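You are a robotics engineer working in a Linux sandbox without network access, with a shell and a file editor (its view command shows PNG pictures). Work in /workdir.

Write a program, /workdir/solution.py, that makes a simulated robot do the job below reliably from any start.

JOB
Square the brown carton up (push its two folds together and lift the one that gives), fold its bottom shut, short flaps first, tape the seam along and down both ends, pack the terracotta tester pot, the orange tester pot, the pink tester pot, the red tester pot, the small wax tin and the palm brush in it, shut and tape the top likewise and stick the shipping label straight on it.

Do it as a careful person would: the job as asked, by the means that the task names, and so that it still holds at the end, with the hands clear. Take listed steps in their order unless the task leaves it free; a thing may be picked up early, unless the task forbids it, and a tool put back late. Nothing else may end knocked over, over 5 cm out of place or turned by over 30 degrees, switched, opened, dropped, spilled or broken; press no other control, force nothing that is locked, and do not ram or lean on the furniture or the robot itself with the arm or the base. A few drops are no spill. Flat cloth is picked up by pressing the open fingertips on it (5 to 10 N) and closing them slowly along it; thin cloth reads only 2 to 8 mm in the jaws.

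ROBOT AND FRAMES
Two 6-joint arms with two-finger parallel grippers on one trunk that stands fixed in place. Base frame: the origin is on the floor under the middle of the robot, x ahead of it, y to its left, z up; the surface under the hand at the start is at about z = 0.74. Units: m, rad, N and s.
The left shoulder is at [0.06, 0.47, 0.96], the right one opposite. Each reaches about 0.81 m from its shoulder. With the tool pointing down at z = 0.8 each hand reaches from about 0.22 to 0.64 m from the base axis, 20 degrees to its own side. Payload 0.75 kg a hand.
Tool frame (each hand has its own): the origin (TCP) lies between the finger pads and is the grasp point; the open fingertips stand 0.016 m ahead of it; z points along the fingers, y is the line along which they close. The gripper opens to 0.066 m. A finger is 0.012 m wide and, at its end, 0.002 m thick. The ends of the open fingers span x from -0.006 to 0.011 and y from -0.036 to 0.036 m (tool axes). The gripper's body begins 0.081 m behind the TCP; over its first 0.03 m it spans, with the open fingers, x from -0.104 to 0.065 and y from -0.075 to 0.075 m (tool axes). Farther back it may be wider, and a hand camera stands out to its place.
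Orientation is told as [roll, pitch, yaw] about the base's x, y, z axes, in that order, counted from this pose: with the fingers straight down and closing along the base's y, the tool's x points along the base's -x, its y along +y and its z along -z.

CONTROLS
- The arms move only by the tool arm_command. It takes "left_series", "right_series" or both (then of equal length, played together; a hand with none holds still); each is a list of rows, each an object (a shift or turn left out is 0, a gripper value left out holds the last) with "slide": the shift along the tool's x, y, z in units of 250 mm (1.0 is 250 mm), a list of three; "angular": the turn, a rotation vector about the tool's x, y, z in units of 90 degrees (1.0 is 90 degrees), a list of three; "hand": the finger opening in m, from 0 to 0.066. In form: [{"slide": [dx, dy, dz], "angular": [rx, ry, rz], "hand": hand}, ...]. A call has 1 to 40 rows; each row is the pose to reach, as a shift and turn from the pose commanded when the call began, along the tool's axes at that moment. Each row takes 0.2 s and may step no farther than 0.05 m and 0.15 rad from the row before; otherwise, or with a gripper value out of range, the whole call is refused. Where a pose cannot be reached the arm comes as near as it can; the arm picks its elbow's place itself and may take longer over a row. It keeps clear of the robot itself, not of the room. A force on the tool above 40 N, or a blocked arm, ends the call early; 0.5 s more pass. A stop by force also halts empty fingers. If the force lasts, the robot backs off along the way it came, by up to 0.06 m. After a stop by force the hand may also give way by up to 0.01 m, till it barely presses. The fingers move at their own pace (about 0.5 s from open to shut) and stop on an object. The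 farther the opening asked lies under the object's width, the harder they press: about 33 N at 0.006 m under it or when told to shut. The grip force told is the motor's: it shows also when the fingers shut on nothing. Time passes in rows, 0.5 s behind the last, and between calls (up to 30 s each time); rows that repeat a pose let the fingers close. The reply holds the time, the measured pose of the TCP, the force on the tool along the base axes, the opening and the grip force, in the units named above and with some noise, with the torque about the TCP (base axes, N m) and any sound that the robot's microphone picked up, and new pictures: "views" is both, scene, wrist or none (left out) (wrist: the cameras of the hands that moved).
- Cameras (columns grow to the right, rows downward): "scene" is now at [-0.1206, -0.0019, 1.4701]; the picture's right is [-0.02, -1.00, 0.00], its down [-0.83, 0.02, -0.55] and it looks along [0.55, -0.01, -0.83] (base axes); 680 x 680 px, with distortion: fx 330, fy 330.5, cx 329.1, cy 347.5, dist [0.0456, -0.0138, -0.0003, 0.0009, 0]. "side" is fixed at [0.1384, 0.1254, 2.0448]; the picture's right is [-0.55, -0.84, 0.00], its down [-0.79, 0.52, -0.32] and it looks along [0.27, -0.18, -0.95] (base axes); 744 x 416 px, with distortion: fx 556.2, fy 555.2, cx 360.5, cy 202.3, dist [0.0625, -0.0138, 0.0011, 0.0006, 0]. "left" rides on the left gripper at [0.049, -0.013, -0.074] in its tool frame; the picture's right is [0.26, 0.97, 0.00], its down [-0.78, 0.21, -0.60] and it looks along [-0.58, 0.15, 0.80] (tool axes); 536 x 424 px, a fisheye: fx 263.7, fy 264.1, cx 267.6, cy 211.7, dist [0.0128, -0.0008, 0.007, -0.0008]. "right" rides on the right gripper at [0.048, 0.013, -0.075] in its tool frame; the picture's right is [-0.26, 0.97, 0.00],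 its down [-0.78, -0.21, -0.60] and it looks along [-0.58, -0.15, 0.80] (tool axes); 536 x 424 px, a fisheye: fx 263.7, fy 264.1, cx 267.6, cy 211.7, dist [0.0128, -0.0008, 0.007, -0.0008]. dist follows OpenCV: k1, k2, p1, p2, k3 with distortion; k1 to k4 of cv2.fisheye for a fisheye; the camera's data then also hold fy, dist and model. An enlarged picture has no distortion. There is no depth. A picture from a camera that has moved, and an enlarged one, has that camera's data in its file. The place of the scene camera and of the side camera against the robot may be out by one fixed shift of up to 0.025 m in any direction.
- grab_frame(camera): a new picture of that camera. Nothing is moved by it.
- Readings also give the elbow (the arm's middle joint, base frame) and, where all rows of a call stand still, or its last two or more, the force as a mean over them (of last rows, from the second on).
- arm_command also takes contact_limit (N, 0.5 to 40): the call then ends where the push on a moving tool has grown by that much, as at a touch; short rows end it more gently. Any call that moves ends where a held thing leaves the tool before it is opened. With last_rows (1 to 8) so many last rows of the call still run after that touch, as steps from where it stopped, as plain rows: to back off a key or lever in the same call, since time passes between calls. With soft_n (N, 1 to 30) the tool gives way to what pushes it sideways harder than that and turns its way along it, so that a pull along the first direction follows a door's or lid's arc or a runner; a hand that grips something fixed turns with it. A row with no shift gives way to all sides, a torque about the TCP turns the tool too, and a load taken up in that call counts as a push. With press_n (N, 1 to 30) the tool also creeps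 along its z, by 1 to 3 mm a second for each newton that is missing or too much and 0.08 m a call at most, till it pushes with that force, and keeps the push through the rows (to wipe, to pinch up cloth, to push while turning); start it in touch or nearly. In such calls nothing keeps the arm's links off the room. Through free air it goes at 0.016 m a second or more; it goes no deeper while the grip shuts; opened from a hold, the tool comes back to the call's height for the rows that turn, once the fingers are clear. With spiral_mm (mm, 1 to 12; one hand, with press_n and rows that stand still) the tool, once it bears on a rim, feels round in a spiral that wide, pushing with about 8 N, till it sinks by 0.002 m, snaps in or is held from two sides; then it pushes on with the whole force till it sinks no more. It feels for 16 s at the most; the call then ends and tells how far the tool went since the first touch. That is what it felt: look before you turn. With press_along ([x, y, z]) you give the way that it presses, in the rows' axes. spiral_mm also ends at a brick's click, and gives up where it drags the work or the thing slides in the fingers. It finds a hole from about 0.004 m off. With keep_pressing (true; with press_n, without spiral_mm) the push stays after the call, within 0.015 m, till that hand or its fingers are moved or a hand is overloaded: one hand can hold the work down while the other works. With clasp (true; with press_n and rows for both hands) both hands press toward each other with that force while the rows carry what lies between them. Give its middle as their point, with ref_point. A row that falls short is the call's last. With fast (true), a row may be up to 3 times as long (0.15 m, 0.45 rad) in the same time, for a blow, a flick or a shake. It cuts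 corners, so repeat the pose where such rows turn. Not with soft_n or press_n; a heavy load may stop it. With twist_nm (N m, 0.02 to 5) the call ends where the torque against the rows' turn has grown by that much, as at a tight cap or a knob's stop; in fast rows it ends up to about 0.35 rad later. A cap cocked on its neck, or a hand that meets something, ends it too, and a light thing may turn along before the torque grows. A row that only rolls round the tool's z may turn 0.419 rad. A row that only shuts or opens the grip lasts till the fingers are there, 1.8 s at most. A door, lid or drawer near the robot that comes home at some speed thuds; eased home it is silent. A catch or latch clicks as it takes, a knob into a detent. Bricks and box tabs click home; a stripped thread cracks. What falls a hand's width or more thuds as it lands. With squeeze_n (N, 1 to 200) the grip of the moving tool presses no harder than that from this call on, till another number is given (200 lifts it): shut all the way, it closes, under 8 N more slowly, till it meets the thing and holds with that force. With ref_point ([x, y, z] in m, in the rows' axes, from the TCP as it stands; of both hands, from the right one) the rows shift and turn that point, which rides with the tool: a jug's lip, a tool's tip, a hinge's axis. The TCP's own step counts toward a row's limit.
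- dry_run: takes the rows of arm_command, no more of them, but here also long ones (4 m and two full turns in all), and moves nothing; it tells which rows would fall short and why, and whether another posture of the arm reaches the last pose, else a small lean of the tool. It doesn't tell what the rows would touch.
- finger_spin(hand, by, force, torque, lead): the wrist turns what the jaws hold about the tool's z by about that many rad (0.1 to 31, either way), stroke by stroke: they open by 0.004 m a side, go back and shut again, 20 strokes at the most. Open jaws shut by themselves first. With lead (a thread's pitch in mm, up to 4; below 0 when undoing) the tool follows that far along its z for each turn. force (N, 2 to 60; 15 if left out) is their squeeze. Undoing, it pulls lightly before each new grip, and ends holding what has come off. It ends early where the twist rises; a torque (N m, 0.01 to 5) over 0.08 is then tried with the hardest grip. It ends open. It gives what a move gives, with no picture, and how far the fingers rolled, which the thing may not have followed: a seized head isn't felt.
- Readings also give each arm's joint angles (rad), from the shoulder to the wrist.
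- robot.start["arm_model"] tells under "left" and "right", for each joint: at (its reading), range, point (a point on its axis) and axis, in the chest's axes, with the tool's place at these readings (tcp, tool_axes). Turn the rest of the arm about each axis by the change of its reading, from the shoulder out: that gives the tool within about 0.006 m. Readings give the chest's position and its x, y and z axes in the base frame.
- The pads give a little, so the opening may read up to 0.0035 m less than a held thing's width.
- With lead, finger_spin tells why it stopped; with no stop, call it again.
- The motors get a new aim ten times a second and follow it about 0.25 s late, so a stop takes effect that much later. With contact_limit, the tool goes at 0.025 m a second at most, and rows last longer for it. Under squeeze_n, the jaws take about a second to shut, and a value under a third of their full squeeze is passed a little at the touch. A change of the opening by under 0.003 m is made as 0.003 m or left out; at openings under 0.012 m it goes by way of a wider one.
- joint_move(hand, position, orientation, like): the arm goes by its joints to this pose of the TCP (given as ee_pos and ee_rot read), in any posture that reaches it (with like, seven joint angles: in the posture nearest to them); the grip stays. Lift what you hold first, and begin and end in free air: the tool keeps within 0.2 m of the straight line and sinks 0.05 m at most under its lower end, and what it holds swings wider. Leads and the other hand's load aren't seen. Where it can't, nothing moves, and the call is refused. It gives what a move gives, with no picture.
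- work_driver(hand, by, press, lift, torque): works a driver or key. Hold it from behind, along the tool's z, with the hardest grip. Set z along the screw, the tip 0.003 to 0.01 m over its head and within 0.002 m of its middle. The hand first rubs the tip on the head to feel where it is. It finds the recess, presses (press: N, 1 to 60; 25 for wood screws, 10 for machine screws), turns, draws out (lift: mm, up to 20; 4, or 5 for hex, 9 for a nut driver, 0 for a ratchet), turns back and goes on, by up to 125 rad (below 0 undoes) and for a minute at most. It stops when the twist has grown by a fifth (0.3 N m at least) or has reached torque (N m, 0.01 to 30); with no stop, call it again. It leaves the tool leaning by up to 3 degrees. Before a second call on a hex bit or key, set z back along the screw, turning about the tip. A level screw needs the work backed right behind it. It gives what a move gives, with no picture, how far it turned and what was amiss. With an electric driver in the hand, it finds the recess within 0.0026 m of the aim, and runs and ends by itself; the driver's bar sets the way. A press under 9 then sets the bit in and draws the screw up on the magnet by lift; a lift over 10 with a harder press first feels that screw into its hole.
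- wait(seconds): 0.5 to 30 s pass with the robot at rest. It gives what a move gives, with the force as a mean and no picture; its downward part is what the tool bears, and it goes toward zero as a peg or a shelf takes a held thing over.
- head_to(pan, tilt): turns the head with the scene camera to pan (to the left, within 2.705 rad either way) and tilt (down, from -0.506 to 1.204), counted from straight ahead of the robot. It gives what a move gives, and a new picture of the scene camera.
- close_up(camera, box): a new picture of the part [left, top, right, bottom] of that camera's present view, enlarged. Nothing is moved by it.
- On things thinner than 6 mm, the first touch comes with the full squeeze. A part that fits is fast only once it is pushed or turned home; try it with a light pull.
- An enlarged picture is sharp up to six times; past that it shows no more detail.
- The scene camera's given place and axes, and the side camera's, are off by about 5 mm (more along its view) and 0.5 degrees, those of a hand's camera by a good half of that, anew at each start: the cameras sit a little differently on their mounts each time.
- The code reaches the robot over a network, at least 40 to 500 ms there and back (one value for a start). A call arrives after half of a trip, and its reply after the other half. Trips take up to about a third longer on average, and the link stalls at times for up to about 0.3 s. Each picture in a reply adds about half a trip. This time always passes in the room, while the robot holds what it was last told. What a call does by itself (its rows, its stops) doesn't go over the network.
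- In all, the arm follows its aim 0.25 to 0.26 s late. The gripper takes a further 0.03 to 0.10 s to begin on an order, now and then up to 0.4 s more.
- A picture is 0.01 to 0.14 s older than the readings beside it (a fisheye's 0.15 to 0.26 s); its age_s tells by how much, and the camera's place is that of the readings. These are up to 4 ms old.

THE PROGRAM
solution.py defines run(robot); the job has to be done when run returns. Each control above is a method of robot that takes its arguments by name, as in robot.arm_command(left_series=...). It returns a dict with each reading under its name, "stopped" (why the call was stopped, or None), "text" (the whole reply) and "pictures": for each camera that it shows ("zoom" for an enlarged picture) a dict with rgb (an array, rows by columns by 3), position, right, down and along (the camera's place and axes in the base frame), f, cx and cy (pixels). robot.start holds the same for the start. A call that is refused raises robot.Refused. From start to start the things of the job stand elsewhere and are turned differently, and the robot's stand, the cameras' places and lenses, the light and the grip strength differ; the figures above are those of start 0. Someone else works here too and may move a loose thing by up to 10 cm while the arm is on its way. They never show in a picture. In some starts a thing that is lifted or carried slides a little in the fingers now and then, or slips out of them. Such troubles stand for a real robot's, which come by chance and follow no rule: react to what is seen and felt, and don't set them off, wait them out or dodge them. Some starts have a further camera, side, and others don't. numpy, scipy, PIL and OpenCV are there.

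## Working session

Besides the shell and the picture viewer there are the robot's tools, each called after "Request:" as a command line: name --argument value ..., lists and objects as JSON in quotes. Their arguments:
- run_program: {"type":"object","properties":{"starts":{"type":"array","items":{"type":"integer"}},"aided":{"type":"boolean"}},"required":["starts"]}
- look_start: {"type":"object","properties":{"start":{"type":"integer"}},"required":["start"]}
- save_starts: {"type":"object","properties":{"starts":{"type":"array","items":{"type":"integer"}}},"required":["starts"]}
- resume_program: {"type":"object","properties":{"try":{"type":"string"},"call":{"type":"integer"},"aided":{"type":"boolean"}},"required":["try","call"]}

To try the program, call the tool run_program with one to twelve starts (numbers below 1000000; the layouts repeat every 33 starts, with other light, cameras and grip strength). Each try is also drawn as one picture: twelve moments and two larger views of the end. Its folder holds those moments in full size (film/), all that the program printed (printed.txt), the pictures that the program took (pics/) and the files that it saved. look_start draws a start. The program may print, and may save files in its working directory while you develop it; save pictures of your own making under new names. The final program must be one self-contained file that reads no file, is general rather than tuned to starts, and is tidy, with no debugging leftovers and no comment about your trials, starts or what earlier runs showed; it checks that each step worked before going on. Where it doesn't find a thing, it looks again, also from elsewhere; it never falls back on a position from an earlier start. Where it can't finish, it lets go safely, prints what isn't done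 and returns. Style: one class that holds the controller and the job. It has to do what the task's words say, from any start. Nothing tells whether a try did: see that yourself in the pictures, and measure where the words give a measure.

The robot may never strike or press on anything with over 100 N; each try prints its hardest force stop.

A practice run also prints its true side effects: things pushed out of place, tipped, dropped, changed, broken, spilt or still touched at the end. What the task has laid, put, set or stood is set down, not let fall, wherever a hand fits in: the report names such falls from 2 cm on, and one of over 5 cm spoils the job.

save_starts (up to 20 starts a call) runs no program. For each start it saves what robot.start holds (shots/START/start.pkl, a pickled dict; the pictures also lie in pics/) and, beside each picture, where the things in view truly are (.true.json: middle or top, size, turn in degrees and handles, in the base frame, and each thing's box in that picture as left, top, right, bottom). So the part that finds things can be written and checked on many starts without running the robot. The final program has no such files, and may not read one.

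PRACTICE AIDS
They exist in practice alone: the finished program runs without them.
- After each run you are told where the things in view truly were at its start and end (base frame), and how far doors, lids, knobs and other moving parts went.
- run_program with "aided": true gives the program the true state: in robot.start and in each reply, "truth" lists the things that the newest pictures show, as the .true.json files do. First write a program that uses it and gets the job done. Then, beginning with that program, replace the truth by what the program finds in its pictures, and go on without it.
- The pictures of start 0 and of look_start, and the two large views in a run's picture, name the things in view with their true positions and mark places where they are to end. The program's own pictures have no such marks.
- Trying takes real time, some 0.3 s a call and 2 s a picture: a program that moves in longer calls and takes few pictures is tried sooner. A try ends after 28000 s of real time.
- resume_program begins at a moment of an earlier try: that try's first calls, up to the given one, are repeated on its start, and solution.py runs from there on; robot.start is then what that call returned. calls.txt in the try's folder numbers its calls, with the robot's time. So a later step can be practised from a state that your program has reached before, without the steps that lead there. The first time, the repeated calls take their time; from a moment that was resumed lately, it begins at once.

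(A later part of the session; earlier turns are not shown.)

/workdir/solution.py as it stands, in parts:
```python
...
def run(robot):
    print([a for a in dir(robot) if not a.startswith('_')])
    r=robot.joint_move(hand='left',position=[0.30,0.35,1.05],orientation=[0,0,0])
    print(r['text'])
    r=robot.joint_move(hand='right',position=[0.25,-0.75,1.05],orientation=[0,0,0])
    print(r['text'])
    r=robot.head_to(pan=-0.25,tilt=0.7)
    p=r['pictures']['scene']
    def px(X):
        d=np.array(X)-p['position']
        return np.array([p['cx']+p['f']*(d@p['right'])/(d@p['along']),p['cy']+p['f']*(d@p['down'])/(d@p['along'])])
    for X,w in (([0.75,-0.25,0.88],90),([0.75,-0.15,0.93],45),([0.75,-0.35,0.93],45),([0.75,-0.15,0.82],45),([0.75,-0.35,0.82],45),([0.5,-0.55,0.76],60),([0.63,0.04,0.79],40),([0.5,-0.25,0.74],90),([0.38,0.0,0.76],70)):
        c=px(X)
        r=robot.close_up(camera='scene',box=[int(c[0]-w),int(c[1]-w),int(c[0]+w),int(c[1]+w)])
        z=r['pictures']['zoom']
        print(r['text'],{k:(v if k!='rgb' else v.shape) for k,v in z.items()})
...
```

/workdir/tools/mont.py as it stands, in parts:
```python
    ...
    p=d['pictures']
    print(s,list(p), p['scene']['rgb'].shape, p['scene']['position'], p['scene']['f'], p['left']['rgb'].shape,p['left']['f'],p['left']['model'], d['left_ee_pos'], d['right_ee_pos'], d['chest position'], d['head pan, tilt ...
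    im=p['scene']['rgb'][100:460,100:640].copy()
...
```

View /workdir/runs/003_start0/pics/004_zoom.png

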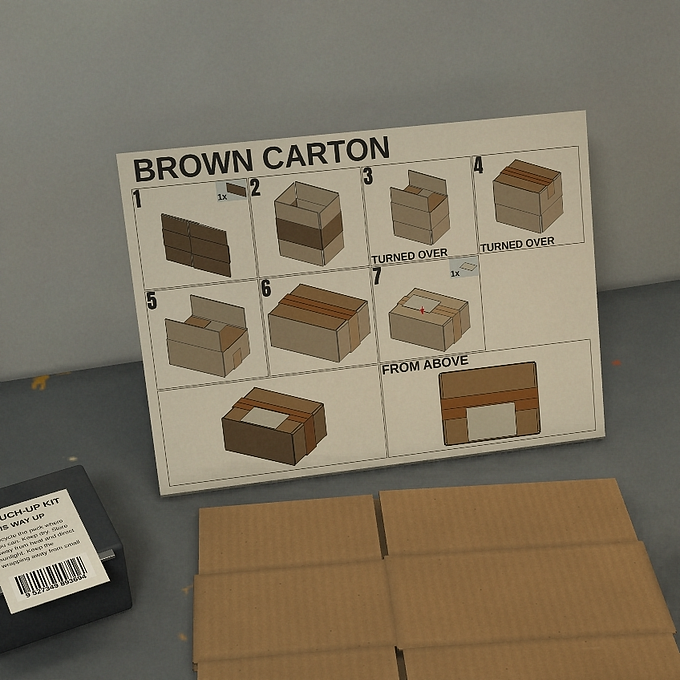

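View /workdir/runs/003_start0/pics/009_zoom.png

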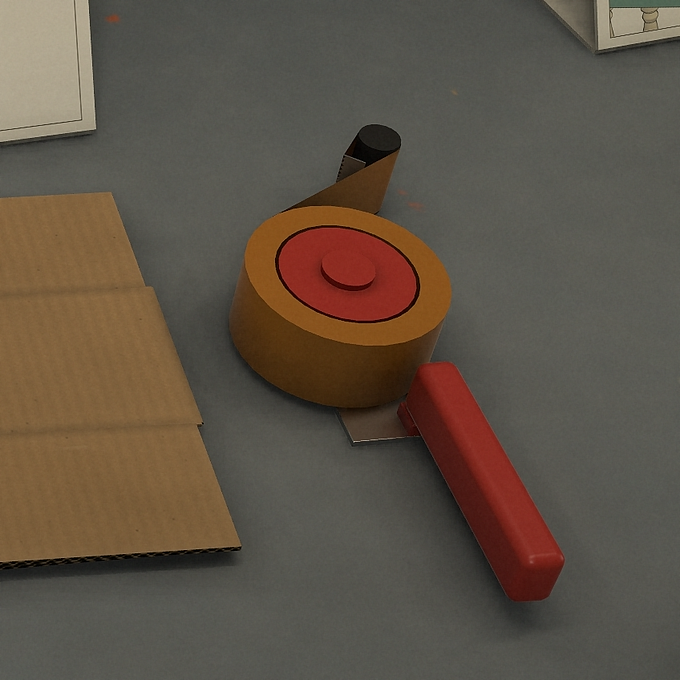

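View /workdir/runs/003_start0/pics/010_zoom.png

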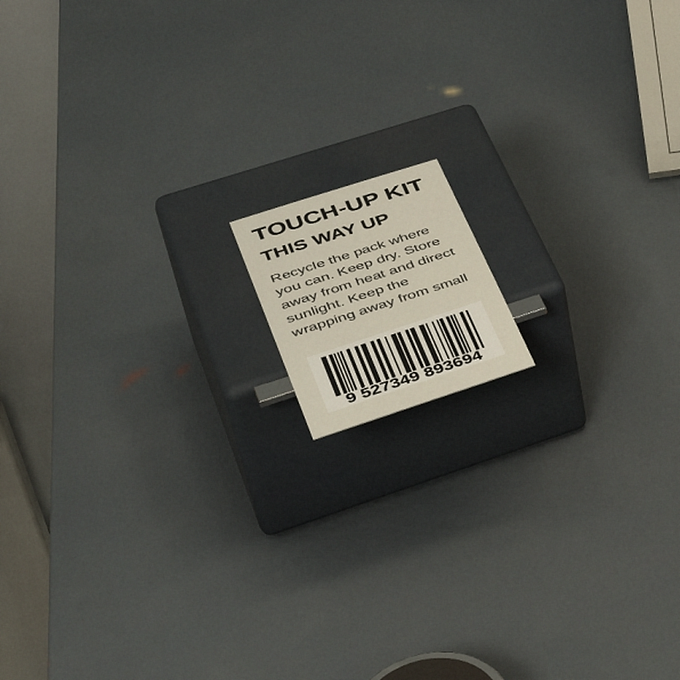

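View /workdir/runs/003_start0/pics/015_zoom.png

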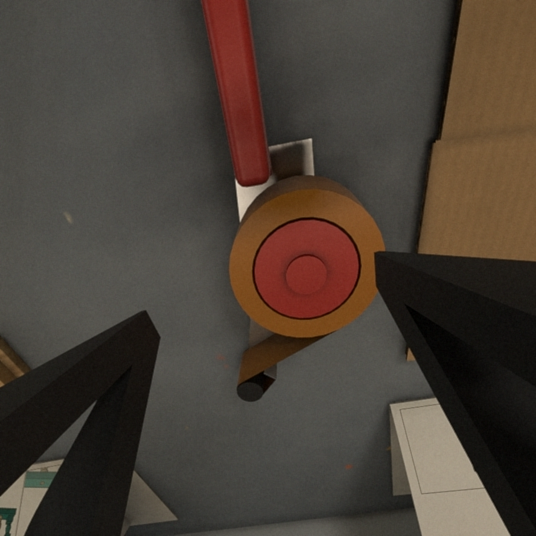

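View /workdir/runs/003_start0/film.png

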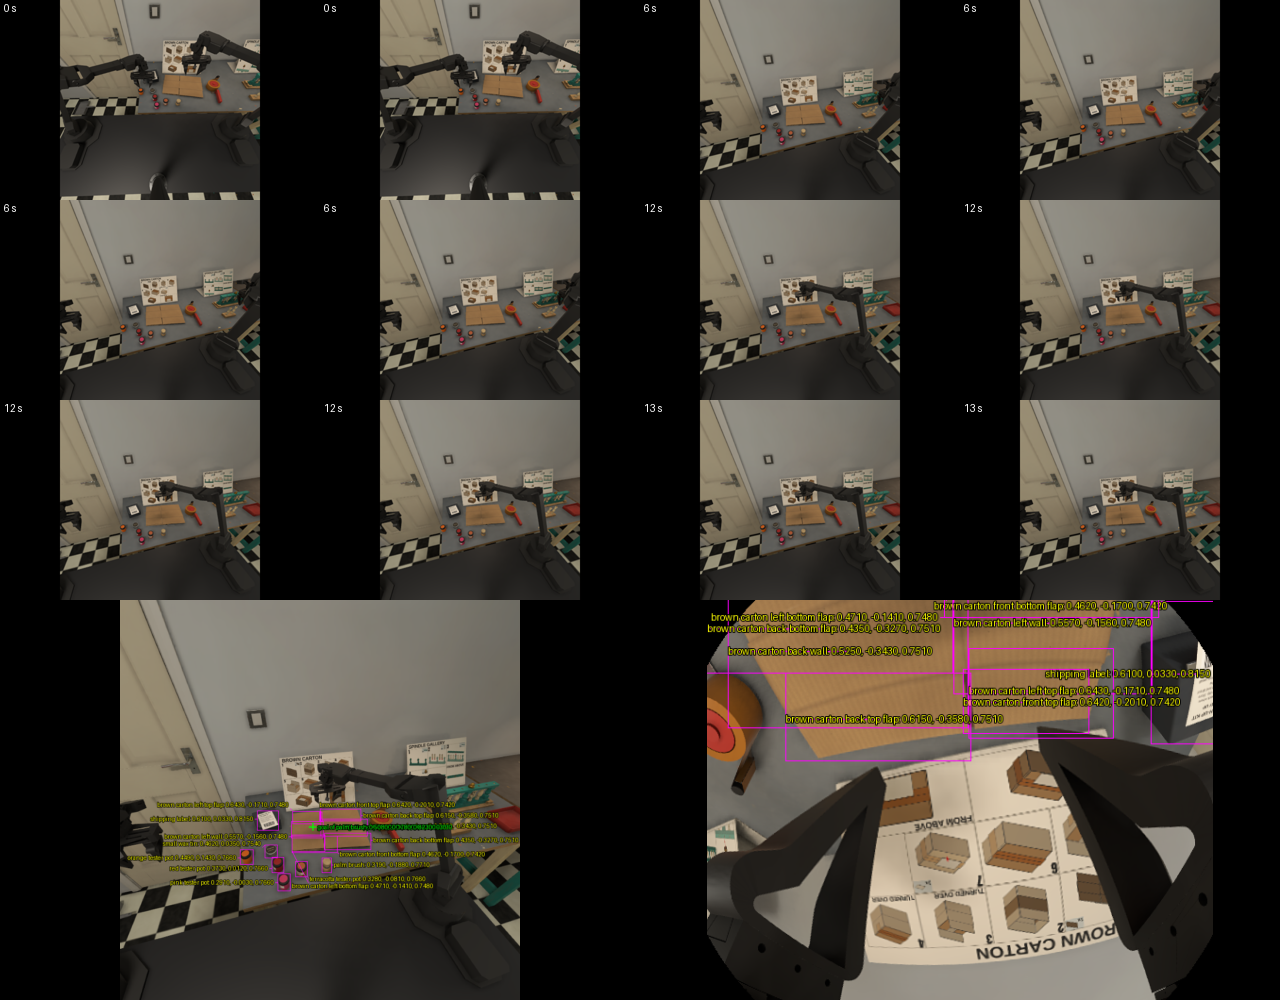

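```bash
cd /workdir; python3 -c "
import cv2,numpy as np
ims=[cv2.imread(f'runs/003_start0/pics/00{i}_zoom.png') for i in (5,6,7,8)]
cv2.imwrite('tmp/a.png',np.vstack([np.hstack(ims[:2]),np.hstack(ims[2:])]))
ims=[cv2.imread(f'runs/003_start0/pics/0{i}_zoom.png') for i in (11,12)]
cv2.imwrite('tmp/b.png',np.hstack(ims))
"
cat > tools/truth.py <<'E'
import json,numpy as np,glob
for s in range(23):
    T={}
    for f in glob.glob(f'shots/{s}/pics/*.true.json'):
        for t in json.load(open(f))['things']: T[t['name']]=t
    i=T['brown carton inside']
    g=lambda n,k: T.get(n,{}).get(k)
    print(s,'inside',i['top'],i['size'],i['yaw'],'| feeder',g('label feeder','centre'),g('label feeder','yaw'),'lab',g('shipping label','centre'),g('shipping label','size'), 'bw',g('brown carton back wall','centre'),g('brown carton back wall','now'),'lw',g('brown carton left wall','centre'), [k for k in T if 'carton' not in k and 'pot' not in k and k not in('palm brush','small wax tin','label feeder','shipping label')])
    print('    ',[ (k.split()[0],T[k]['centre'][:2]) for k in T if 'pot' in k or k in ('palm brush','small wax tin')])
E
python3 tools/truth.py
```

```text
0 inside [0.508, -0.178, 0.823] [0.208, 0.148] -100.0 | feeder [0.636, 0.038, 0.777] -78.0 lab [0.61, 0.033, 0.815] [0.076, 0.114, 0.0] bw [0.525, -0.343, 0.751] 178.0 lw [0.557, -0.156, 0.748] []
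     [('terracotta', [0.328, -0.081]), ('orange', [0.449, 0.143]), ('pink', [0.291, -0.003]), ('red', [0.373, 0.012]), ('small', [0.462, 0.035]), ('palm', [0.319, -0.188])]
1 inside [0.374, -0.207, 0.823] [0.208, 0.148] -86.0 | feeder None None lab [0.631, 0.092, 0.815] [0.076, 0.114, 0.0] bw [0.43, -0.364, 0.751] 178.0 lw [0.417, -0.174, 0.748] []
     [('terracotta', [0.334, -0.029]), ('orange', [0.353, 0.105]), ('pink', [0.303, 0.196]), ('red', [0.539, 0.071]), ('small', [0.429, 0.147]), ('palm', [0.451, -0.007])]
2 inside [0.384, -0.322, 0.823] [0.208, 0.148] -8.0 | feeder None None lab [0.571, -0.049, 0.815] [0.076, 0.114, 0.0] bw [0.549, -0.3, 0.751] 178.0 lw [0.36, -0.274, 0.748] []
     [('terracotta', [0.316, -0.032]), ('orange', [0.465, 0.098]), ('pink', [0.394, -0.043]), ('red', [0.314, 0.066]), ('small', [0.59, 0.079]), ('palm', [0.473, -0.083])]
3 inside [0.364, -0.229, 0.823] [0.208, 0.148] -60.0 | feeder None None lab [0.621, 0.074, 0.815] [0.076, 0.114, 0.0] bw [0.482, -0.345, 0.751] 178.0 lw [0.387, -0.181, 0.748] []
     [('terracotta', [0.314, 0.043]), ('orange', [0.292, 0.152]), ('pink', [0.423, 0.022]), ('red', [0.39, 0.132]), ('small', [0.497, 0.121]), ('palm', [0.534, -0.029])]
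4 inside [0.481, -0.133, 0.823] [0.208, 0.148] -130.0 | feeder None None lab [0.672, 0.127, 0.815] [0.076, 0.114, 0.0] bw [0.414, -0.285, 0.751] 178.0 lw [0.535, -0.138, 0.748] []
     [('terracotta', [0.456, 0.105]), ('orange', [0.364, 0.097]), ('pink', [0.471, 0.18]), ('red', [0.384, 0.18]), ('small', [0.573, 0.18]), ('palm', [0.558, 0.081])]
5 inside [0.371, -0.158, 0.823] [0.208, 0.148] -89.0 | feeder [0.655, 0.102, 0.777] -81.0 lab [0.63, 0.098, 0.815] [0.076, 0.114, 0.0] bw [0.419, -0.316, 0.751] 178.0 lw [0.414, -0.126, 0.748] []
     [('terracotta', [0.312, 0.012]), ('orange', [0.302, 0.126]), ('pink', [0.39, 0.06]), ('red', [0.393, 0.14]), ('small', [0.515, 0.155]), ('palm', [0.484, 0.015])]
6 inside [0.334, -0.135, 0.823] [0.208, 0.148] -78.0 | feeder None None lab [0.58, 0.09, 0.815] [0.076, 0.114, 0.0] bw [0.411, -0.282, 0.751] 178.0 lw [0.371, -0.096, 0.748] []
     [('terracotta', [0.315, 0.048]), ('orange', [0.475, 0.074]), ('pink', [0.388, 0.109]), ('red', [0.405, 0.188]), ('small', [0.492, 0.171]), ('palm', [0.575, 0.195])]
7 inside [0.473, -0.133, 0.823] [0.208, 0.148] -97.0 | feeder [0.627, 0.081, 0.777] -93.0 lab [0.601, 0.082, 0.815] [0.076, 0.114, 0.0] bw [0.498, -0.297, 0.751] 178.0 lw [0.521, -0.108, 0.748] []
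     [('terracotta', [0.268, 0.125]), ('orange', [0.289, -0.007]), ('pink', [0.41, 0.068]), ('red', [0.351, 0.138]), ('small', [0.434, 0.146]), ('palm', [0.316, -0.151])]
8 inside [0.379, -0.18, 0.823] [0.208, 0.148] -87.0 | feeder None None lab [0.662, 0.103, 0.815] [0.076, 0.114, 0.0] bw [0.433, -0.337, 0.751] 178.0 lw [0.421, -0.148, 0.748] []
     [('terracotta', [0.357, -0.014]), ('orange', [0.559, 0.05]), ('pink', [0.353, 0.068]), ('red', [0.44, -0.002]), ('small', [0.604, -0.041]), ('palm', [0.394, 0.152])]
9 inside [0.356, -0.091, 0.823] [0.208, 0.148] -90.0 | feeder None None lab [0.611, 0.14, 0.815] [0.076, 0.114, 0.0] bw [0.399, -0.251, 0.751] 178.0 lw [0.4, -0.061, 0.748] []
     [('terracotta', [0.323, 0.061]), ('orange', [0.298, 0.155]), ('pink', [0.401, 0.088]), ('red', [0.386, 0.173]), ('small', [0.499, 0.183]), ('palm', [0.518, 0.104])]
10 inside [0.355, -0.237, 0.823] [0.208, 0.148] -92.0 | feeder [0.621, 0.037, 0.777] -107.0 lab [0.596, 0.044, 0.815] [0.076, 0.114, 0.0] bw [0.393, -0.398, 0.751] 178.0 lw [0.401, -0.208, 0.748] []
     [('terracotta', [0.291, -0.038]), ('orange', [0.296, 0.068]), ('pink', [0.454, -0.08]), ('red', [0.604, -0.139]), ('small', [0.378, 0.01]), ('palm', [0.452, 0.023])]
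11 inside [0.385, -0.155, 0.823] [0.208, 0.148] -90.0 | feeder None None lab [0.59, 0.075, 0.815] [0.076, 0.114, 0.0] bw [0.43, -0.315, 0.751] 178.0 lw [0.43, -0.125, 0.748] []
     [('terracotta', [0.287, 0.023]), ('orange', [0.375, 0.084]), ('pink', [0.312, 0.179]), ('red', [0.478, 0.029]), ('small', [0.36, 0.007]), ('palm', [0.536, 0.181])]
12 inside [0.381, -0.218, 0.823] [0.208, 0.148] -51.0 | feeder [0.662, 0.087, 0.777] -114.0 lab [0.638, 0.098, 0.815] [0.076, 0.114, 0.0] bw None None lw [0.397, -0.167, 0.748] []
     [('terracotta', [0.353, -0.009]), ('orange', [0.311, 0.167]), ('pink', [0.307, 0.091]), ('red', [0.421, 0.057]), ('small', [0.395, 0.146]), ('palm', [0.504, 0.046])]
13 inside [0.411, -0.214, 0.823] [0.208, 0.148] -103.0 | feeder None None lab [0.636, 0.055, 0.815] [0.076, 0.114, 0.0] bw [0.419, -0.38, 0.751] 178.0 lw [0.461, -0.194, 0.748] []
     [('terracotta', [0.391, 0.027]), ('orange', [0.321, 0.031]), ('pink', [0.407, 0.108]), ('red', [0.545, -0.05]), ('small', [0.547, 0.117]), ('palm', [0.421, -0.045])]
14 inside [0.391, -0.201, 0.823] [0.208, 0.148] -69.0 | feeder None None lab [0.618, 0.059, 0.815] [0.076, 0.114, 0.0] bw [0.49, -0.334, 0.751] 178.0 lw [0.422, -0.156, 0.748] []
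     [('terracotta', [0.317, 0.06]), ('orange', [0.292, 0.185]), ('pink', [0.403, -0.006]), ('red', [0.512, 0.069]), ('small', [0.411, 0.082]), ('palm', [0.325, -0.023])]
15 inside [0.366, -0.068, 0.823] [0.208, 0.148] -84.0 | feeder None None lab [0.658, 0.173, 0.815] [0.076, 0.114, 0.0] bw [0.427, -0.223, 0.751] 178.0 lw [0.407, -0.034, 0.748] []
     [('terracotta', [0.459, 0.24]), ('orange', [0.356, 0.135]), ('pink', [0.456, 0.143]), ('red', [0.375, 0.229]), ('small', [0.554, 0.262]), ('palm', [0.521, 0.109])]
16 inside [0.355, -0.137, 0.823] [0.208, 0.148] -74.0 | feeder None None lab [0.641, 0.161, 0.815] [0.076, 0.114, 0.0] bw [0.441, -0.279, 0.751] 178.0 lw [0.39, -0.096, 0.748] []
     [('terracotta', [0.309, 0.129]), ('orange', [0.506, 0.112]), ('pink', [0.391, 0.119]), ('red', [0.332, 0.234]), ('small', [0.428, 0.23]), ('palm', [0.584, -0.025])]
17 inside [0.435, -0.105, 0.823] [0.208, 0.148] -90.0 | feeder [0.666, 0.125, 0.777] -90.0 lab [0.64, 0.125, 0.815] [0.076, 0.114, 0.0] bw [0.48, -0.265, 0.751] 178.0 lw [0.48, -0.075, 0.748] []
     [('terracotta', [0.313, -0.02]), ('orange', [0.423, 0.21]), ('pink', [0.336, 0.102]), ('red', [0.351, 0.224]), ('small', [0.459, 0.082]), ('palm', [0.511, 0.21])]
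18 inside [0.409, -0.075, 0.823] [0.208, 0.148] -73.0 | feeder None None lab [0.649, 0.166, 0.815] [0.076, 0.114, 0.0] bw [0.497, -0.216, 0.751] 178.0 lw [0.443, -0.034, 0.748] []
     [('terracotta', [0.406, 0.225]), ('orange', [0.333, 0.061]), ('pink', [0.47, 0.101]), ('red', [0.353, 0.13]), ('small', [0.554, 0.167]), ('palm', [0.561, 0.282])]
19 inside [0.385, -0.155, 0.823] [0.208, 0.148] -90.0 | feeder [0.616, 0.075, 0.777] -90.0 lab [0.59, 0.075, 0.815] [0.076, 0.114, 0.0] bw [0.43, -0.315, 0.751] 178.0 lw [0.43, -0.125, 0.748] []
     [('terracotta', [0.276, 0.054]), ('orange', [0.308, 0.147]), ('pink', [0.346, 0.011]), ('red', [0.451, 0.173]), ('small', [0.498, 0.091]), ('palm', [0.497, 0.012])]
20 inside [0.339, -0.122, 0.823] [0.208, 0.148] -65.0 | feeder None None lab [0.59, 0.175, 0.815] [0.076, 0.114, 0.0] bw [0.447, -0.248, 0.751] 178.0 lw [0.367, -0.076, 0.748] []
     [('terracotta', [0.276, 0.063]), ('orange', [0.352, 0.11]), ('pink', [0.605, -0.043]), ('red', [0.443, 0.177]), ('small', [0.382, 0.275]), ('palm', [0.483, 0.241])]
21 inside [0.379, -0.154, 0.823] [0.208, 0.148] -110.0 | feeder None None lab [0.579, 0.058, 0.815] [0.076, 0.114, 0.0] bw [0.366, -0.319, 0.751] 178.0 lw [0.431, -0.14, 0.748] []
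     [('terracotta', [0.413, 0.119]), ('orange', [0.311, 0.056]), ('pink', [0.407, 0.005]), ('red', [0.5, 0.09]), ('small', [0.537, 0.177]), ('palm', [0.477, -0.006])]
22 inside [0.435, -0.005, 0.823] [0.208, 0.148] -90.0 | feeder None None lab [0.64, 0.225, 0.815] [0.076, 0.114, 0.0] bw [0.48, -0.165, 0.751] 178.0 lw [0.48, 0.025, 0.748] []
     [('terracotta', [0.656, 0.117]), ('orange', [0.316, 0.181]), ('pink', [0.449, 0.139]), ('red', [0.467, 0.268]), ('small', [0.548, 0.328]), ('palm', [0.35, 0.31])]
```

View /workdir/tmp/a.png

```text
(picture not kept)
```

View /workdir/tmp/b.png

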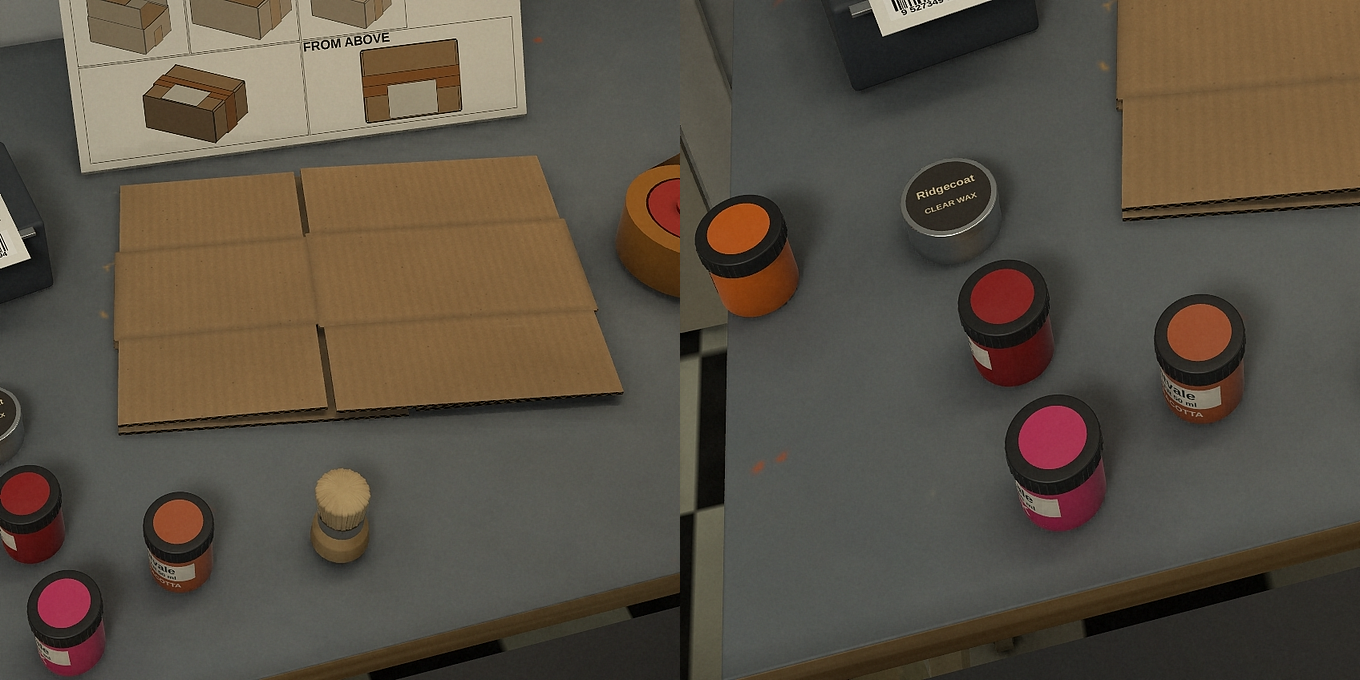

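```bash
cd /workdir; mkdir -p src exp
cat > tools/cam.py <<'E'
import json,numpy as np,cv2
class Cam:
    def __init__(s,d,shift=(0,0,0)):
        s.p=np.array(d['position'],float)+shift
        R=np.array([d['right'],d['down'],d['along']],float).T
        u,_,v=np.linalg.svd(R); s.R=u@v
        s.f=d['f']; s.fy=d.get('fy',d['f']); s.cx=d['cx']; s.cy=d['cy']
        s.model=d.get('model'); s.dist=np.array(d.get('dist',[0]*5),float)
        s.rgb=d.get('rgb')
    @staticmethod
    def load(path,shift=(0,0,0)):
        path=path.replace('.png','').replace('.json','')
        d=json.load(open(path+'.json')); d['rgb']=cv2.imread(path+'.png')[...,::-1].copy()
        return Cam(d,shift)
    def proj(s,X):
        X=np.asarray(X,float); c=(X-s.p)@s.R
        z=np.maximum(c[...,2],1e-4); x=c[...,0]/z; y=c[...,1]/z; k=s.dist
        if s.model=='fisheye':
            r=np.hypot(c[...,0],c[...,1])+1e-12; t=np.arctan2(r,c[...,2]); td=t*(1+k[0]*t**2+k[1]*t**4+k[2]*t**6+k[3]*t**8)
            x=c[...,0]/r*td; y=c[...,1]/r*td
        elif s.model=='radial':
            r2=x*x+y*y; g=1+k[0]*r2+k[1]*r2**2+k[4]*r2**3
            x,y=x*g+2*k[2]*x*y+k[3]*(r2+2*x*x), y*g+k[2]*(r2+2*y*y)+2*k[3]*x*y
        return np.stack([s.cx+s.f*x,s.cy+s.fy*y],-1)
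    def ray(s,uv):
        uv=np.asarray(uv,float); x=(uv[...,0]-s.cx)/s.f; y=(uv[...,1]-s.cy)/s.fy; k=s.dist
        if s.model=='fisheye':
            td=np.hypot(x,y)+1e-12; t=td.copy()
            for _ in range(8): t=td/(1+k[0]*t**2+k[1]*t**4+k[2]*t**6+k[3]*t**8)
            d=np.stack([x/td*np.sin(t),y/td*np.sin(t),np.cos(t)],-1)
        else:
            x0,y0=x,y
            if s.model=='radial':
                for _ in range(8):
                    r2=x*x+y*y; g=1+k[0]*r2+k[1]*r2**2+k[4]*r2**3
                    x,y=(x0-2*k[2]*x*y-k[3]*(r2+2*x*x))/g,(y0-k[2]*(r2+2*y*y)-2*k[3]*x*y)/g
            d=np.stack([x,y,np.ones_like(x)],-1); d/=np.linalg.norm(d,axis=-1,keepdims=True)
        return d@s.R.T
    def onz(s,uv,z):
        d=s.ray(uv); return s.p+d*((z-s.p[2])/d[...,2])[...,None]
    def top(s,x0,x1,y0,y1,z,res=0.001):
        xs=np.arange(x1,x0,-res); ys=np.arange(y1,y0,-res)
        X=np.stack(np.broadcast_arrays(xs[:,None],ys[None,:],z),-1)
        uv=s.proj(X).astype(np.float32)
        return cv2.remap(s.rgb,uv[...,0],uv[...,1],cv2.INTER_LINEAR)
E
cat > tools/kin.py <<'E'
import pickle,numpy as np
from scipy.spatial.transform import Rotation as Rot
R0=np.diag([-1.,1,-1])
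if __name__=='__main__':
    for s in (0,1,2,3):
        d=pickle.load(open(f'shots/{s}/start.pkl','rb'))
        for h in ('left','right'):
            m=d['arm_model'][h]
            P=np.array(m['point']);A=np.array(m['axis']);q=np.array(m['at'])
            # undo joints from the wrist inward
            pts=np.vstack([P,m['tcp']]); ax=np.vstack([A,m['tool_axes']])
            for j in (6,5,4,3,1,0):
                R=Rot.from_rotvec(-q[j]*A[j]/np.linalg.norm(A[j])).as_matrix()
                pts[j+1:]=(pts[j+1:]-P[j])@R.T+P[j]; ax[j+1:]=ax[j+1:]@R.T
            if s<2: print(s,h,np.round(pts,4).tolist(),np.round(ax,3).tolist())
E
python3 tools/kin.py
```

```text
0 left [[0.06, 0.47, -0.0481], [0.06, 0.47, 0.0], [0.06, 0.47, 0.0], [0.1196, 0.4699, 0.3], [0.1195, 0.47, 0.5], [0.1196, 0.47, 0.6], [0.1196, 0.4701, 0.7047], [0.1195, 0.47, 0.7997]] [[0.0, 0.0, -1.0], [-0.0, 1.0, 0.0], [0.0, 0.0, 0.0], [-0.0, 1.0, -0.0], [-0.0, -0.0, -1.0], [0.0, 1.0, 0.0], [0.0, -0.0, -1.0], [1.0, -0.001, 0.001], [0.001, 1.0, 0.0], [-0.001, 0.0, 1.0]]
0 right [[0.06, -0.47, -0.048], [0.06, -0.47, 0.0], [0.06, -0.47, 0.0], [0.1195, -0.47, 0.3], [0.1195, -0.47, 0.5], [0.1195, -0.47, 0.6001], [0.1195, -0.47, 0.7048], [0.1195, -0.4699, 0.7998]] [[0.0, 0.0, 1.0], [0.0, 1.0, 0.0], [0.0, 0.0, 0.0], [0.0, 1.0, -0.0], [-0.0, -0.0, 1.0], [0.0, 1.0, 0.0], [0.0, 0.0, 1.0], [1.0, 0.001, 0.001], [-0.001, 1.0, -0.0], [-0.001, -0.0, 1.0]]
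1 left [[0.06, 0.47, -0.048], [0.06, 0.47, 0.0], [0.06, 0.47, 0.0], [0.1195, 0.47, 0.3], [0.1195, 0.47, 0.5], [0.1195, 0.47, 0.6], [0.1195, 0.47, 0.7048], [0.1195, 0.4701, 0.7998]] [[0.0, 0.0, -1.0], [0.0, 1.0, 0.0], [0.0, 0.0, 0.0], [0.0, 1.0, -0.0], [0.0, 0.0, -1.0], [0.0, 1.0, -0.0], [0.0, -0.0, -1.0], [1.0, -0.001, 0.001], [0.001, 1.0, -0.0], [-0.001, 0.0, 1.0]]
1 right [[0.06, -0.47, -0.0481], [0.06, -0.47, 0.0], [0.06, -0.47, 0.0], [0.1195, -0.47, 0.3], [0.1196, -0.47, 0.5001], [0.1195, -0.47, 0.6], [0.1195, -0.47, 0.7048], [0.1194, -0.4699, 0.7997]] [[0.0, 0.0, 1.0], [0.0, 1.0, 0.0], [0.0, 0.0, 0.0], [0.0, 1.0, -0.0], [0.0, 0.0, 1.0], [0.0, 1.0, -0.0], [0.0, 0.0, 1.0], [1.0, 0.001, 0.001], [-0.001, 1.0, -0.0], [-0.001, 0.0, 1.0]]
```

```bash
cd /workdir; cat > tools/kin.py <<'E'
import numpy as np
from scipy.spatial.transform import Rotation as Rot
R0=np.diag([-1.,1,-1])
SH={'left':np.array([0.06,0.47,0.96]),'right':np.array([0.06,-0.47,0.96])}
L1=np.hypot(0.0595,0.3); A1=np.arctan2(0.0595,0.3); L2=0.3; L3=0.1998
LIM=np.array([[-3.054,3.054],[-1.815,1.2217],[0.035,3.107],[-3.054,3.054],[-1.8326,2.199],[-3.054,3.054]])
def Rz(a): c,s=np.cos(a),np.sin(a); return np.array([[c,-s,0],[s,c,0],[0,0,1.]])
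def Ry(a): c,s=np.cos(a),np.sin(a); return np.array([[c,0,s],[0,1,0],[-s,0,c]])
def Rx(a): c,s=np.cos(a),np.sin(a); return np.array([[1,0,0],[0,c,-s],[0,s,c]])
def ik(hand,p,R):
    """list of 6-joint solutions in right-arm sign convention, with margin to limits"""
    w=np.asarray(p)-L3*R[:,2]-SH[hand]
    q1=np.arctan2(w[1],w[0]); r=np.hypot(w[0],w[1]); d=np.hypot(r,w[2])
    c=(d*d-L1*L1-L2*L2)/(2*L1*L2)
    if abs(c)>1: return [],d
    e=np.arccos(c); a=np.arctan2(r,w[2])-np.arctan2(L2*np.sin(e),L1+L2*np.cos(e))
    q2=a-A1; q3=e+A1
    M=(Rz(q1)@Ry(q2+q3)).T@R
    out=[]
    for sg in (1,-1):
        q5=sg*np.arccos(np.clip(M[2,2],-1,1)); q4=np.arctan2(sg*M[1,2],sg*M[0,2]); q6=np.arctan2(sg*M[2,1],-sg*M[2,0])
        q=np.array([q1,q2,q3,q4,q5,q6]); out.append((q,np.min(np.minimum(q-LIM[:,0],LIM[:,1]-q))))
    return out,d
def fk(hand,q):
    a=Rz(q[0])@Ry(q[1]); el=SH[hand]+a@[0.0595,0,0.3]; b=a@Ry(q[2]); w=el+b@[0,0,L2]
    R=b@Rz(q[3])@Ry(q[4])@Rz(q[5]); return w+L3*R[:,2],R,el,w
if __name__=='__main__':
    R=Rot.from_euler('xyz',[0.019,0.014,-0.003]).as_matrix()@R0
    print(ik('left',[0.3422, 0.0858, 0.9625],R))
    R=Rot.from_euler('xyz',[-0.012, -0.27, 0.013]).as_matrix()@R0
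    print(ik('right',[0.5436, -0.2504, 0.9386],R))
E
python3 tools/kin.py
cat > exp/base.py <<'E'
import numpy as np, cv2, json
from scipy.spatial.transform import Rotation as Rot
R0=np.diag([-1.,1,-1])
X,Y,Z=np.eye(3)
def V(*a): return np.array(a,float)
def unit(v): v=np.asarray(v,float); return v/np.linalg.norm(v)
def rot(axis,deg): return Rot.from_rotvec(unit(axis)*np.radians(deg)).as_matrix()
def frame(z,y):
    z=unit(z); y=np.asarray(y,float); y=unit(y-z*(y@z)); return np.stack([np.cross(y,z),y,z],1)
def down(yaw=0): return rot(Z,yaw)@R0
def rv(R): return Rot.from_matrix(R).as_rotvec()
np.set_printoptions(precision=4,suppress=True,linewidth=170)
class B:
    def __init__(s,robot):
        s.r=robot; s.last=robot.start; s.n=0
        s.cmd={h:s.pose(h) for h in('left','right')}
    def pose(s,h):
        return np.array(s.last[h+'_ee_pos']),Rot.from_euler('xyz',s.last[h+'_ee_rot']).as_matrix()@R0
    def log(s,h,tag=''):
        p,R=s.pose(h); L=s.last
        print(f"#{s.n} t={L['time_s']:.1f} {tag} {h[0]} p={p} dp={(p-s.cmd[h][0])*1000} dR={np.round(np.degrees(rv(R@s.cmd[h][1].T)),1)} F={L[h+'_force']} M={L[h+'_moment']} o={L[h+'_opening']} g={L[h+'_grasp_force']} q={np.round(L[h+'_joint angles'],2)}", 'STOP '+str(L['stopped']) if L['stopped'] else '')
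        extra=[l for l in L['text'].split('\n') if not l.startswith(('time_s','left_','right_','chest','head pan'))]
        if extra: print('   ',extra)
    def jm(s,h,p,R,**kw):
        s.n+=1
        s.last=s.r.joint_move(hand=h,position=[float(v) for v in p],orientation=Rot.from_matrix(R@R0).as_euler('xyz').tolist(),**kw)
        s.cmd[h]=(np.array(p,float),R); s.log(h,'jm')
    def go(s,left=None,right=None,v=0.2,w=0.6,hold=0,tag='',**kw):
        """left/right: list of (p,R[,hand]) waypoints, same length; None keeps"""
        W={h:x for h,x in(('left',left),('right',right)) if x is not None}
        W={h:([x] if isinstance(x,tuple) else x) for h,x in W.items()}
        rows={h:[] for h in W}; cur=dict(s.cmd)
        for k in range(len(next(iter(W.values())))):
            n=1; T={}
            for h in W:
                wp=W[h][k]; p=cur[h][0] if wp[0] is None else np.array(wp[0],float); R=cur[h][1] if wp[1] is None else wp[1]
                T[h]=(p,R,wp[2] if len(wp)>2 else None,rv(cur[h][1].T@R))
                n=max(n,int(np.ceil(np.linalg.norm(p-cur[h][0])/min(v*0.2,0.048)-1e-6)),int(np.ceil(np.linalg.norm(T[h][3])/min(w*0.2,0.145)-1e-6)))
            for h in W:
                p,R,g,r=T[h]
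                for i in range(1,n+1): rows[h].append((cur[h][0]+(p-cur[h][0])*i/n,cur[h][1]@Rot.from_rotvec(r*i/n).as_matrix(),g))
                cur[h]=(p,R)
        for h in W: rows[h]+=[rows[h][-1]]*hold
        N=len(next(iter(rows.values()))); i=0
        while i<N:
            j=min(N,i+40)
            for h in W:
                for k in range(i,j):
                    if np.linalg.norm(rv(s.cmd[h][1].T@rows[h][k][1]))>2.9: j=k;break
            a={}
            for h in W:
                p0,Q=s.cmd[h]; a[h+'_series']=[]
                for p,R,g in rows[h][i:j]:
                    d={'slide':(Q.T@(p-p0)/0.25).tolist(),'angular':(rv(Q.T@R)/(np.pi/2)).tolist()}
                    if g is not None: d['hand']=float(g)
                    a[h+'_series'].append(d)
            s.n+=1
            s.last=s.r.arm_command(**a,**kw)
            for h in W: s.cmd[h]=rows[h][j-1][:2]
            for h in W: s.log(h,tag)
            if s.last['stopped']:
                for h in W: s.cmd[h]=(s.pose(h)[0],s.cmd[h][1])
                return False
            i=j
        return True
    def mv(s,h,p=None,R=None,g=None,**kw): return s.go(**{h:[(p,R,g)]},**kw)
    def by(s,h,d,g=None,**kw): return s.mv(h,s.cmd[h][0]+np.array(d),None,g,**kw)
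    def grip(s,h,g,**kw): return s.go(**{h:[(None,None,g)]},hold=3,**kw)
    def head(s,pan,tilt):
        s.n+=1; r=s.r.head_to(pan=pan,tilt=tilt); s.cams=getattr(s,'cams',{}); s.cams['scene']=r['pictures']['scene']; return r
    def shot(s,c):
        s.n+=1; r=s.r.grab_frame(camera=c); s.cams=getattr(s,'cams',{}); s.cams[c]=r['pictures'][c]; print(f'#{s.n} shot',c); return r
    def zoom(s,c,P,size,truth=False):
        s.cams=getattr(s,'cams',{})
        if c not in s.cams: s.shot(c)
        p=s.cams[c]; d=np.array(P)-p['position']; z=d@p['along']; x=d@p['right']/z; y=d@p['down']/z
        g=1+p['dist'][0]*(x*x+y*y)
        u,v=p['cx']+p['f']*x*g,p['cy']+p['f']*y*g; w=p['f']*size/2/z
        H,Wd=p['rgb'].shape[:2]
        s.n+=1; r=s.r.close_up(camera=c,box=[int(max(0,u-w)),int(max(0,v-w)),int(min(Wd,u+w)),int(min(H,v+w))]); print(f'#{s.n} zoom',c)
        if truth: s.truth(r)
        return r
    def truth(s,r,key='carton'):
        for t in r.get('truth',[]) or []:
            if key in t['name']:
                print('     ',t['name'].replace('brown carton ',''),{k:v for k,v in t.items() if k in('centre','top','now','yaw','tilt','axis','pivot')})
E
cat > exp/e1.py <<'E'
def run(robot):
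    b=B(robot)
    b.jm('left',[0.25,0.40,1.05],down())
    b.jm('right',[0.25,-0.75,1.05],down())
    b.head(-0.45,0.75)
    b.zoom('scene',[0.46,-0.56,0.76],0.36)
    b.zoom('side',[0.46,-0.56,0.76],0.36)
    b.mv('right',[0.42,-0.56,0.93],down())
    b.shot('right')
    b.r.close_up(camera='right',box=[120,20,420,320]); b.n+=1
    b.mv('right',[0.56,-0.50,0.86],down())
    b.shot('right')
    b.r.close_up(camera='right',box=[120,20,420,320]); b.n+=1
    b.mv('right',[0.56,-0.46,0.84],frame([0,-0.6,-0.8],[1,0,0]))
    b.shot('right')
    b.r.close_up(camera='right',box=[120,20,420,320]); b.n+=1
    b.mv('right',[0.52,-0.58,0.90],down())
    b.mv('right',[0.55,-0.62,0.84],frame([0.2,0.7,-0.7],[-1,0,0]))
    b.shot('right')
    b.r.close_up(camera='right',box=[120,20,420,320]); b.n+=1
    b.mv('right',[0.52,-0.58,0.95],down())
E
cat exp/base.py exp/e1.py > solution.py
```

```text
([(array([-9.37295919e-01,  4.51141198e-01,  1.25944027e+00,  3.67479975e-05,
        1.45461151e+00, -9.34167604e-01]), np.float64(0.7443884922181299)), (array([-0.93729592,  0.4511412 ,  1.25944027, -3.14155591, -1.45461151,
        2.20742505]), np.float64(-0.08755590559231319))], np.float64(0.5221749885883513))
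([(array([ 0.47503937,  0.48083631,  1.31627013, -0.14516162,  1.11109092,
        0.5129011 ]), np.float64(0.7408636926110546)), (array([ 0.47503937,  0.48083631,  1.31627013,  2.99643103, -1.11109092,
       -2.62869155]), np.float64(0.05756896667398603))], np.float64(0.5132365283724842))
```

Request:
run_program --starts '[11]' --aided true

```text
start 11: the program ran to its end; ended at 30 s after 20 calls; force stops 0; side effects: none; picture: runs/004_start11/film.png
truly, at the start (base frame, m): brown carton middle [0.43, -0.155, 0.742], turned -90.0 degrees; terracotta tester pot middle [0.287, 0.023, 0.766], turned -173.0 degrees; brown carton inside top [0.385, -0.155, 0.823], turned -90.0 degrees; orange tester pot middle [0.375, 0.084, 0.766], turned -106.0 degrees; pink tester pot middle [0.312, 0.179, 0.766], turned -93.0 degrees; red tester pot middle [0.478, 0.029, 0.766], turned -67.0 degrees; small wax tin middle [0.36, 0.007, 0.754], turned -111.0 degrees; palm brush middle [0.536, 0.181, 0.771], turned 161.0 degrees; shipping label middle [0.59, 0.075, 0.815], turned -90.0 degrees; brown carton left wall middle [0.43, -0.125, 0.748], turned to 2.0 degrees (shut 90.0, open 0.0); brown carton left bottom flap middle [0.343, -0.125, 0.748], turned to 0.0 degrees (shut 90.0, open 0.0); brown carton front bottom flap middle [0.339, -0.155, 0.742], turned to 0.0 degrees (shut 90.0, open 0.0); brown carton back wall middle [0.43, -0.315, 0.751], turned to 178.0 degrees (shut 90.0, open 0.0); brown carton back bottom flap middle [0.339, -0.315, 0.751], turned to 0.0 degrees (shut 90.0, open 0.0); brown carton left top flap middle [0.517, -0.125, 0.748], turned to 0.0 degrees (shut 90.0, open 0.0); brown carton front top flap middle [0.521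, -0.155, 0.742], turned to 0.0 degrees (shut 90.0, open 0.0)
truly, at the end (base frame, m): brown carton middle [0.43, -0.155, 0.742], turned -90.0 degrees; terracotta tester pot middle [0.287, 0.023, 0.766], turned -173.0 degrees; brown carton inside top [0.385, -0.155, 0.823], turned -90.0 degrees; orange tester pot middle [0.375, 0.084, 0.766], turned -106.0 degrees; pink tester pot middle [0.312, 0.179, 0.766], turned -93.0 degrees; red tester pot middle [0.478, 0.029, 0.766], turned -67.0 degrees; small wax tin middle [0.36, 0.007, 0.754], turned -111.0 degrees; palm brush middle [0.536, 0.181, 0.771], turned 161.0 degrees; shipping label middle [0.59, 0.075, 0.815], turned -90.0 degrees; red tape gun middle [0.464, -0.566, 0.769], turned 10.0 degrees; brown carton right top flap middle [0.517, -0.345, 0.745], turned to -0.0 degrees (shut 90.0, open 0.0); spindle middle [0.365, -0.815, 0.808], turned -90.0 degrees; brown carton right wall middle [0.43, -0.345, 0.745], turned to 2.0 degrees (shut 90.0, open 0.0); brown carton back top flap middle [0.521, -0.315, 0.751], turned to 0.0 degrees (shut 90.0, open 0.0); brown carton back wall middle [0.43, -0.315, 0.751], turned to 178.0 degrees (shut 90.0, open 0.0); cracked spindle middle [0.52, -0.903, 0.818], turned -90.0 degrees
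truly, parts that move: brown carton left wall turns from 90 (shut) to 0 (open) degrees: 2 at the start, 2 to 2 on the way, 2 at the end; brown carton left bottom flap turns from 90 (shut) to 0 (open) degrees: 0 at the start, 0 to 0 on the way, 0 at the end; brown carton front bottom flap turns from 90 (shut) to 0 (open) degrees: 0 at the start, 0 to 0 on the way, 0 at the end; brown carton back wall turns from 90 (shut) to 0 (open) degrees: 178 at the start, 178 to 178 on the way, 178 at the end; brown carton back bottom flap turns from 90 (shut) to 0 (open) degrees: 0 at the start, 0 to 0 on the way, 0 at the end; brown carton left top flap turns from 90 (shut) to 0 (open) degrees: 0 at the start, 0 to 0 on the way, 0 at the end; brown carton front top flap turns from 90 (shut) to 0 (open) degrees: 0 at the start, 0 to 0 on the way, 0 at the end; brown carton back top flap turns from 90 (shut) to 0 (open) degrees: 0 at the start, 0 to 0 on the way, 0 at the end
#1 t=1.9 jm l p=[0.2507 0.3994 1.0479] dp=[ 0.7 -0.6 -2.1] dR=[ 0.3  0.7 -0. ] F=[3.3, -2.8, 2.5] M=[0.09, 0.08, 0.09] o=0.0659 g=0.1 q=[ 0.36 -0.51  0.    2.09  0.    1.57  0.35] 
#2 t=4.7 jm r p=[ 0.2528 -0.7508  1.0419] dp=[ 2.8 -0.8 -8.1] dR=[ 0.8  0.8 -0.1] F=[4.6, -6.3, 1.4] M=[-0.03, -0.09, -0.06] o=0.0659 g=0.1 q=[-0.97 -0.05  0.    1.69 -0.    1.52 -0.97] 
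#4 zoom scene
#5 shot side
#6 zoom side
#7 t=10.2  r p=[ 0.4123 -0.5598  0.9229] dp=[-7.7  0.2 -7.1] dR=[0.1 1.5 0.3] F=[-6.7, 2.2, -0.2] M=[0.0, 0.08, 0.14] o=0.0659 g=0.1 q=[-0.25  0.13  0.    1.88 -0.    1.16 -0.25] 
    ["right joints allow a turn about the tool's z of: [3.316, -2.793]"]
#8 shot right
#10 t=13.0  r p=[ 0.553  -0.5022  0.8508] dp=[-7.  -2.2 -9.2] dR=[-0.2  1.5  0.2] F=[-9.4, 0.3, -0.5] M=[-0.05, -0.02, 0.11] o=0.0659 g=0.0 q=[-0.06  0.62  0.    1.35 -0.    1.19 -0.07] 
    ["right joints allow a turn about the tool's z of: [2.967, -2.967]"]
#11 shot right
#13 t=17.6  r p=[ 0.5538 -0.4629  0.8312] dp=[-6.2 -2.9 -8.8] dR=[0.1 1.5 0.2] F=[-10.5, -3.4, 2.4] M=[0.14, 0.02, 0.1] o=0.0659 g=0.1 q=[ 0.25  0.76  0.    1.31 -0.63  1.33  2.05] 
    ["right joints allow a turn about the tool's z of: [0.873, -5.061]"]
#14 shot right
#16 t=22.1  r p=[ 0.5154 -0.5779  0.8912] dp=[-4.6  2.1 -8.8] dR=[ 0.2  1.3 -0.4] F=[-8.2, 1.8, 0.4] M=[-0.09, -0.03, -0.07] o=0.0659 g=0.0 q=[-0.23  0.48  0.    1.45 -0.    1.23 -0.22] 
    ["right joints allow a turn about the tool's z of: [3.142, -2.793]"]
#17 t=25.7  r p=[ 0.5444 -0.6156  0.8305] dp=[-5.6  4.4 -9.5] dR=[ 0.4  1.7 -0. ] F=[-8.9, 7.1, 2.6] M=[-0.07, 0.12, -0.03] o=0.0659 g=0.0 q=[-0.56  0.86  0.    1.2   0.76  1.44 -2.28] 
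    ["right joints allow a turn about the tool's z of: [5.236, -0.698]"]
#18 shot right
#20 t=30.2  r p=[ 0.5163 -0.5804  0.941 ] dp=[-3.7 -0.4 -9. ] dR=[0.6 1.2 0.4] F=[-10.1, 2.1, -2.2] M=[0.06, -0.09, 0.08] o=0.0659 g=0.1 q=[-0.24  0.44  0.    1.35  0.    1.37 -0.25] 
    ["right joints allow a turn about the tool's z of: [3.142, -2.793]"]
```

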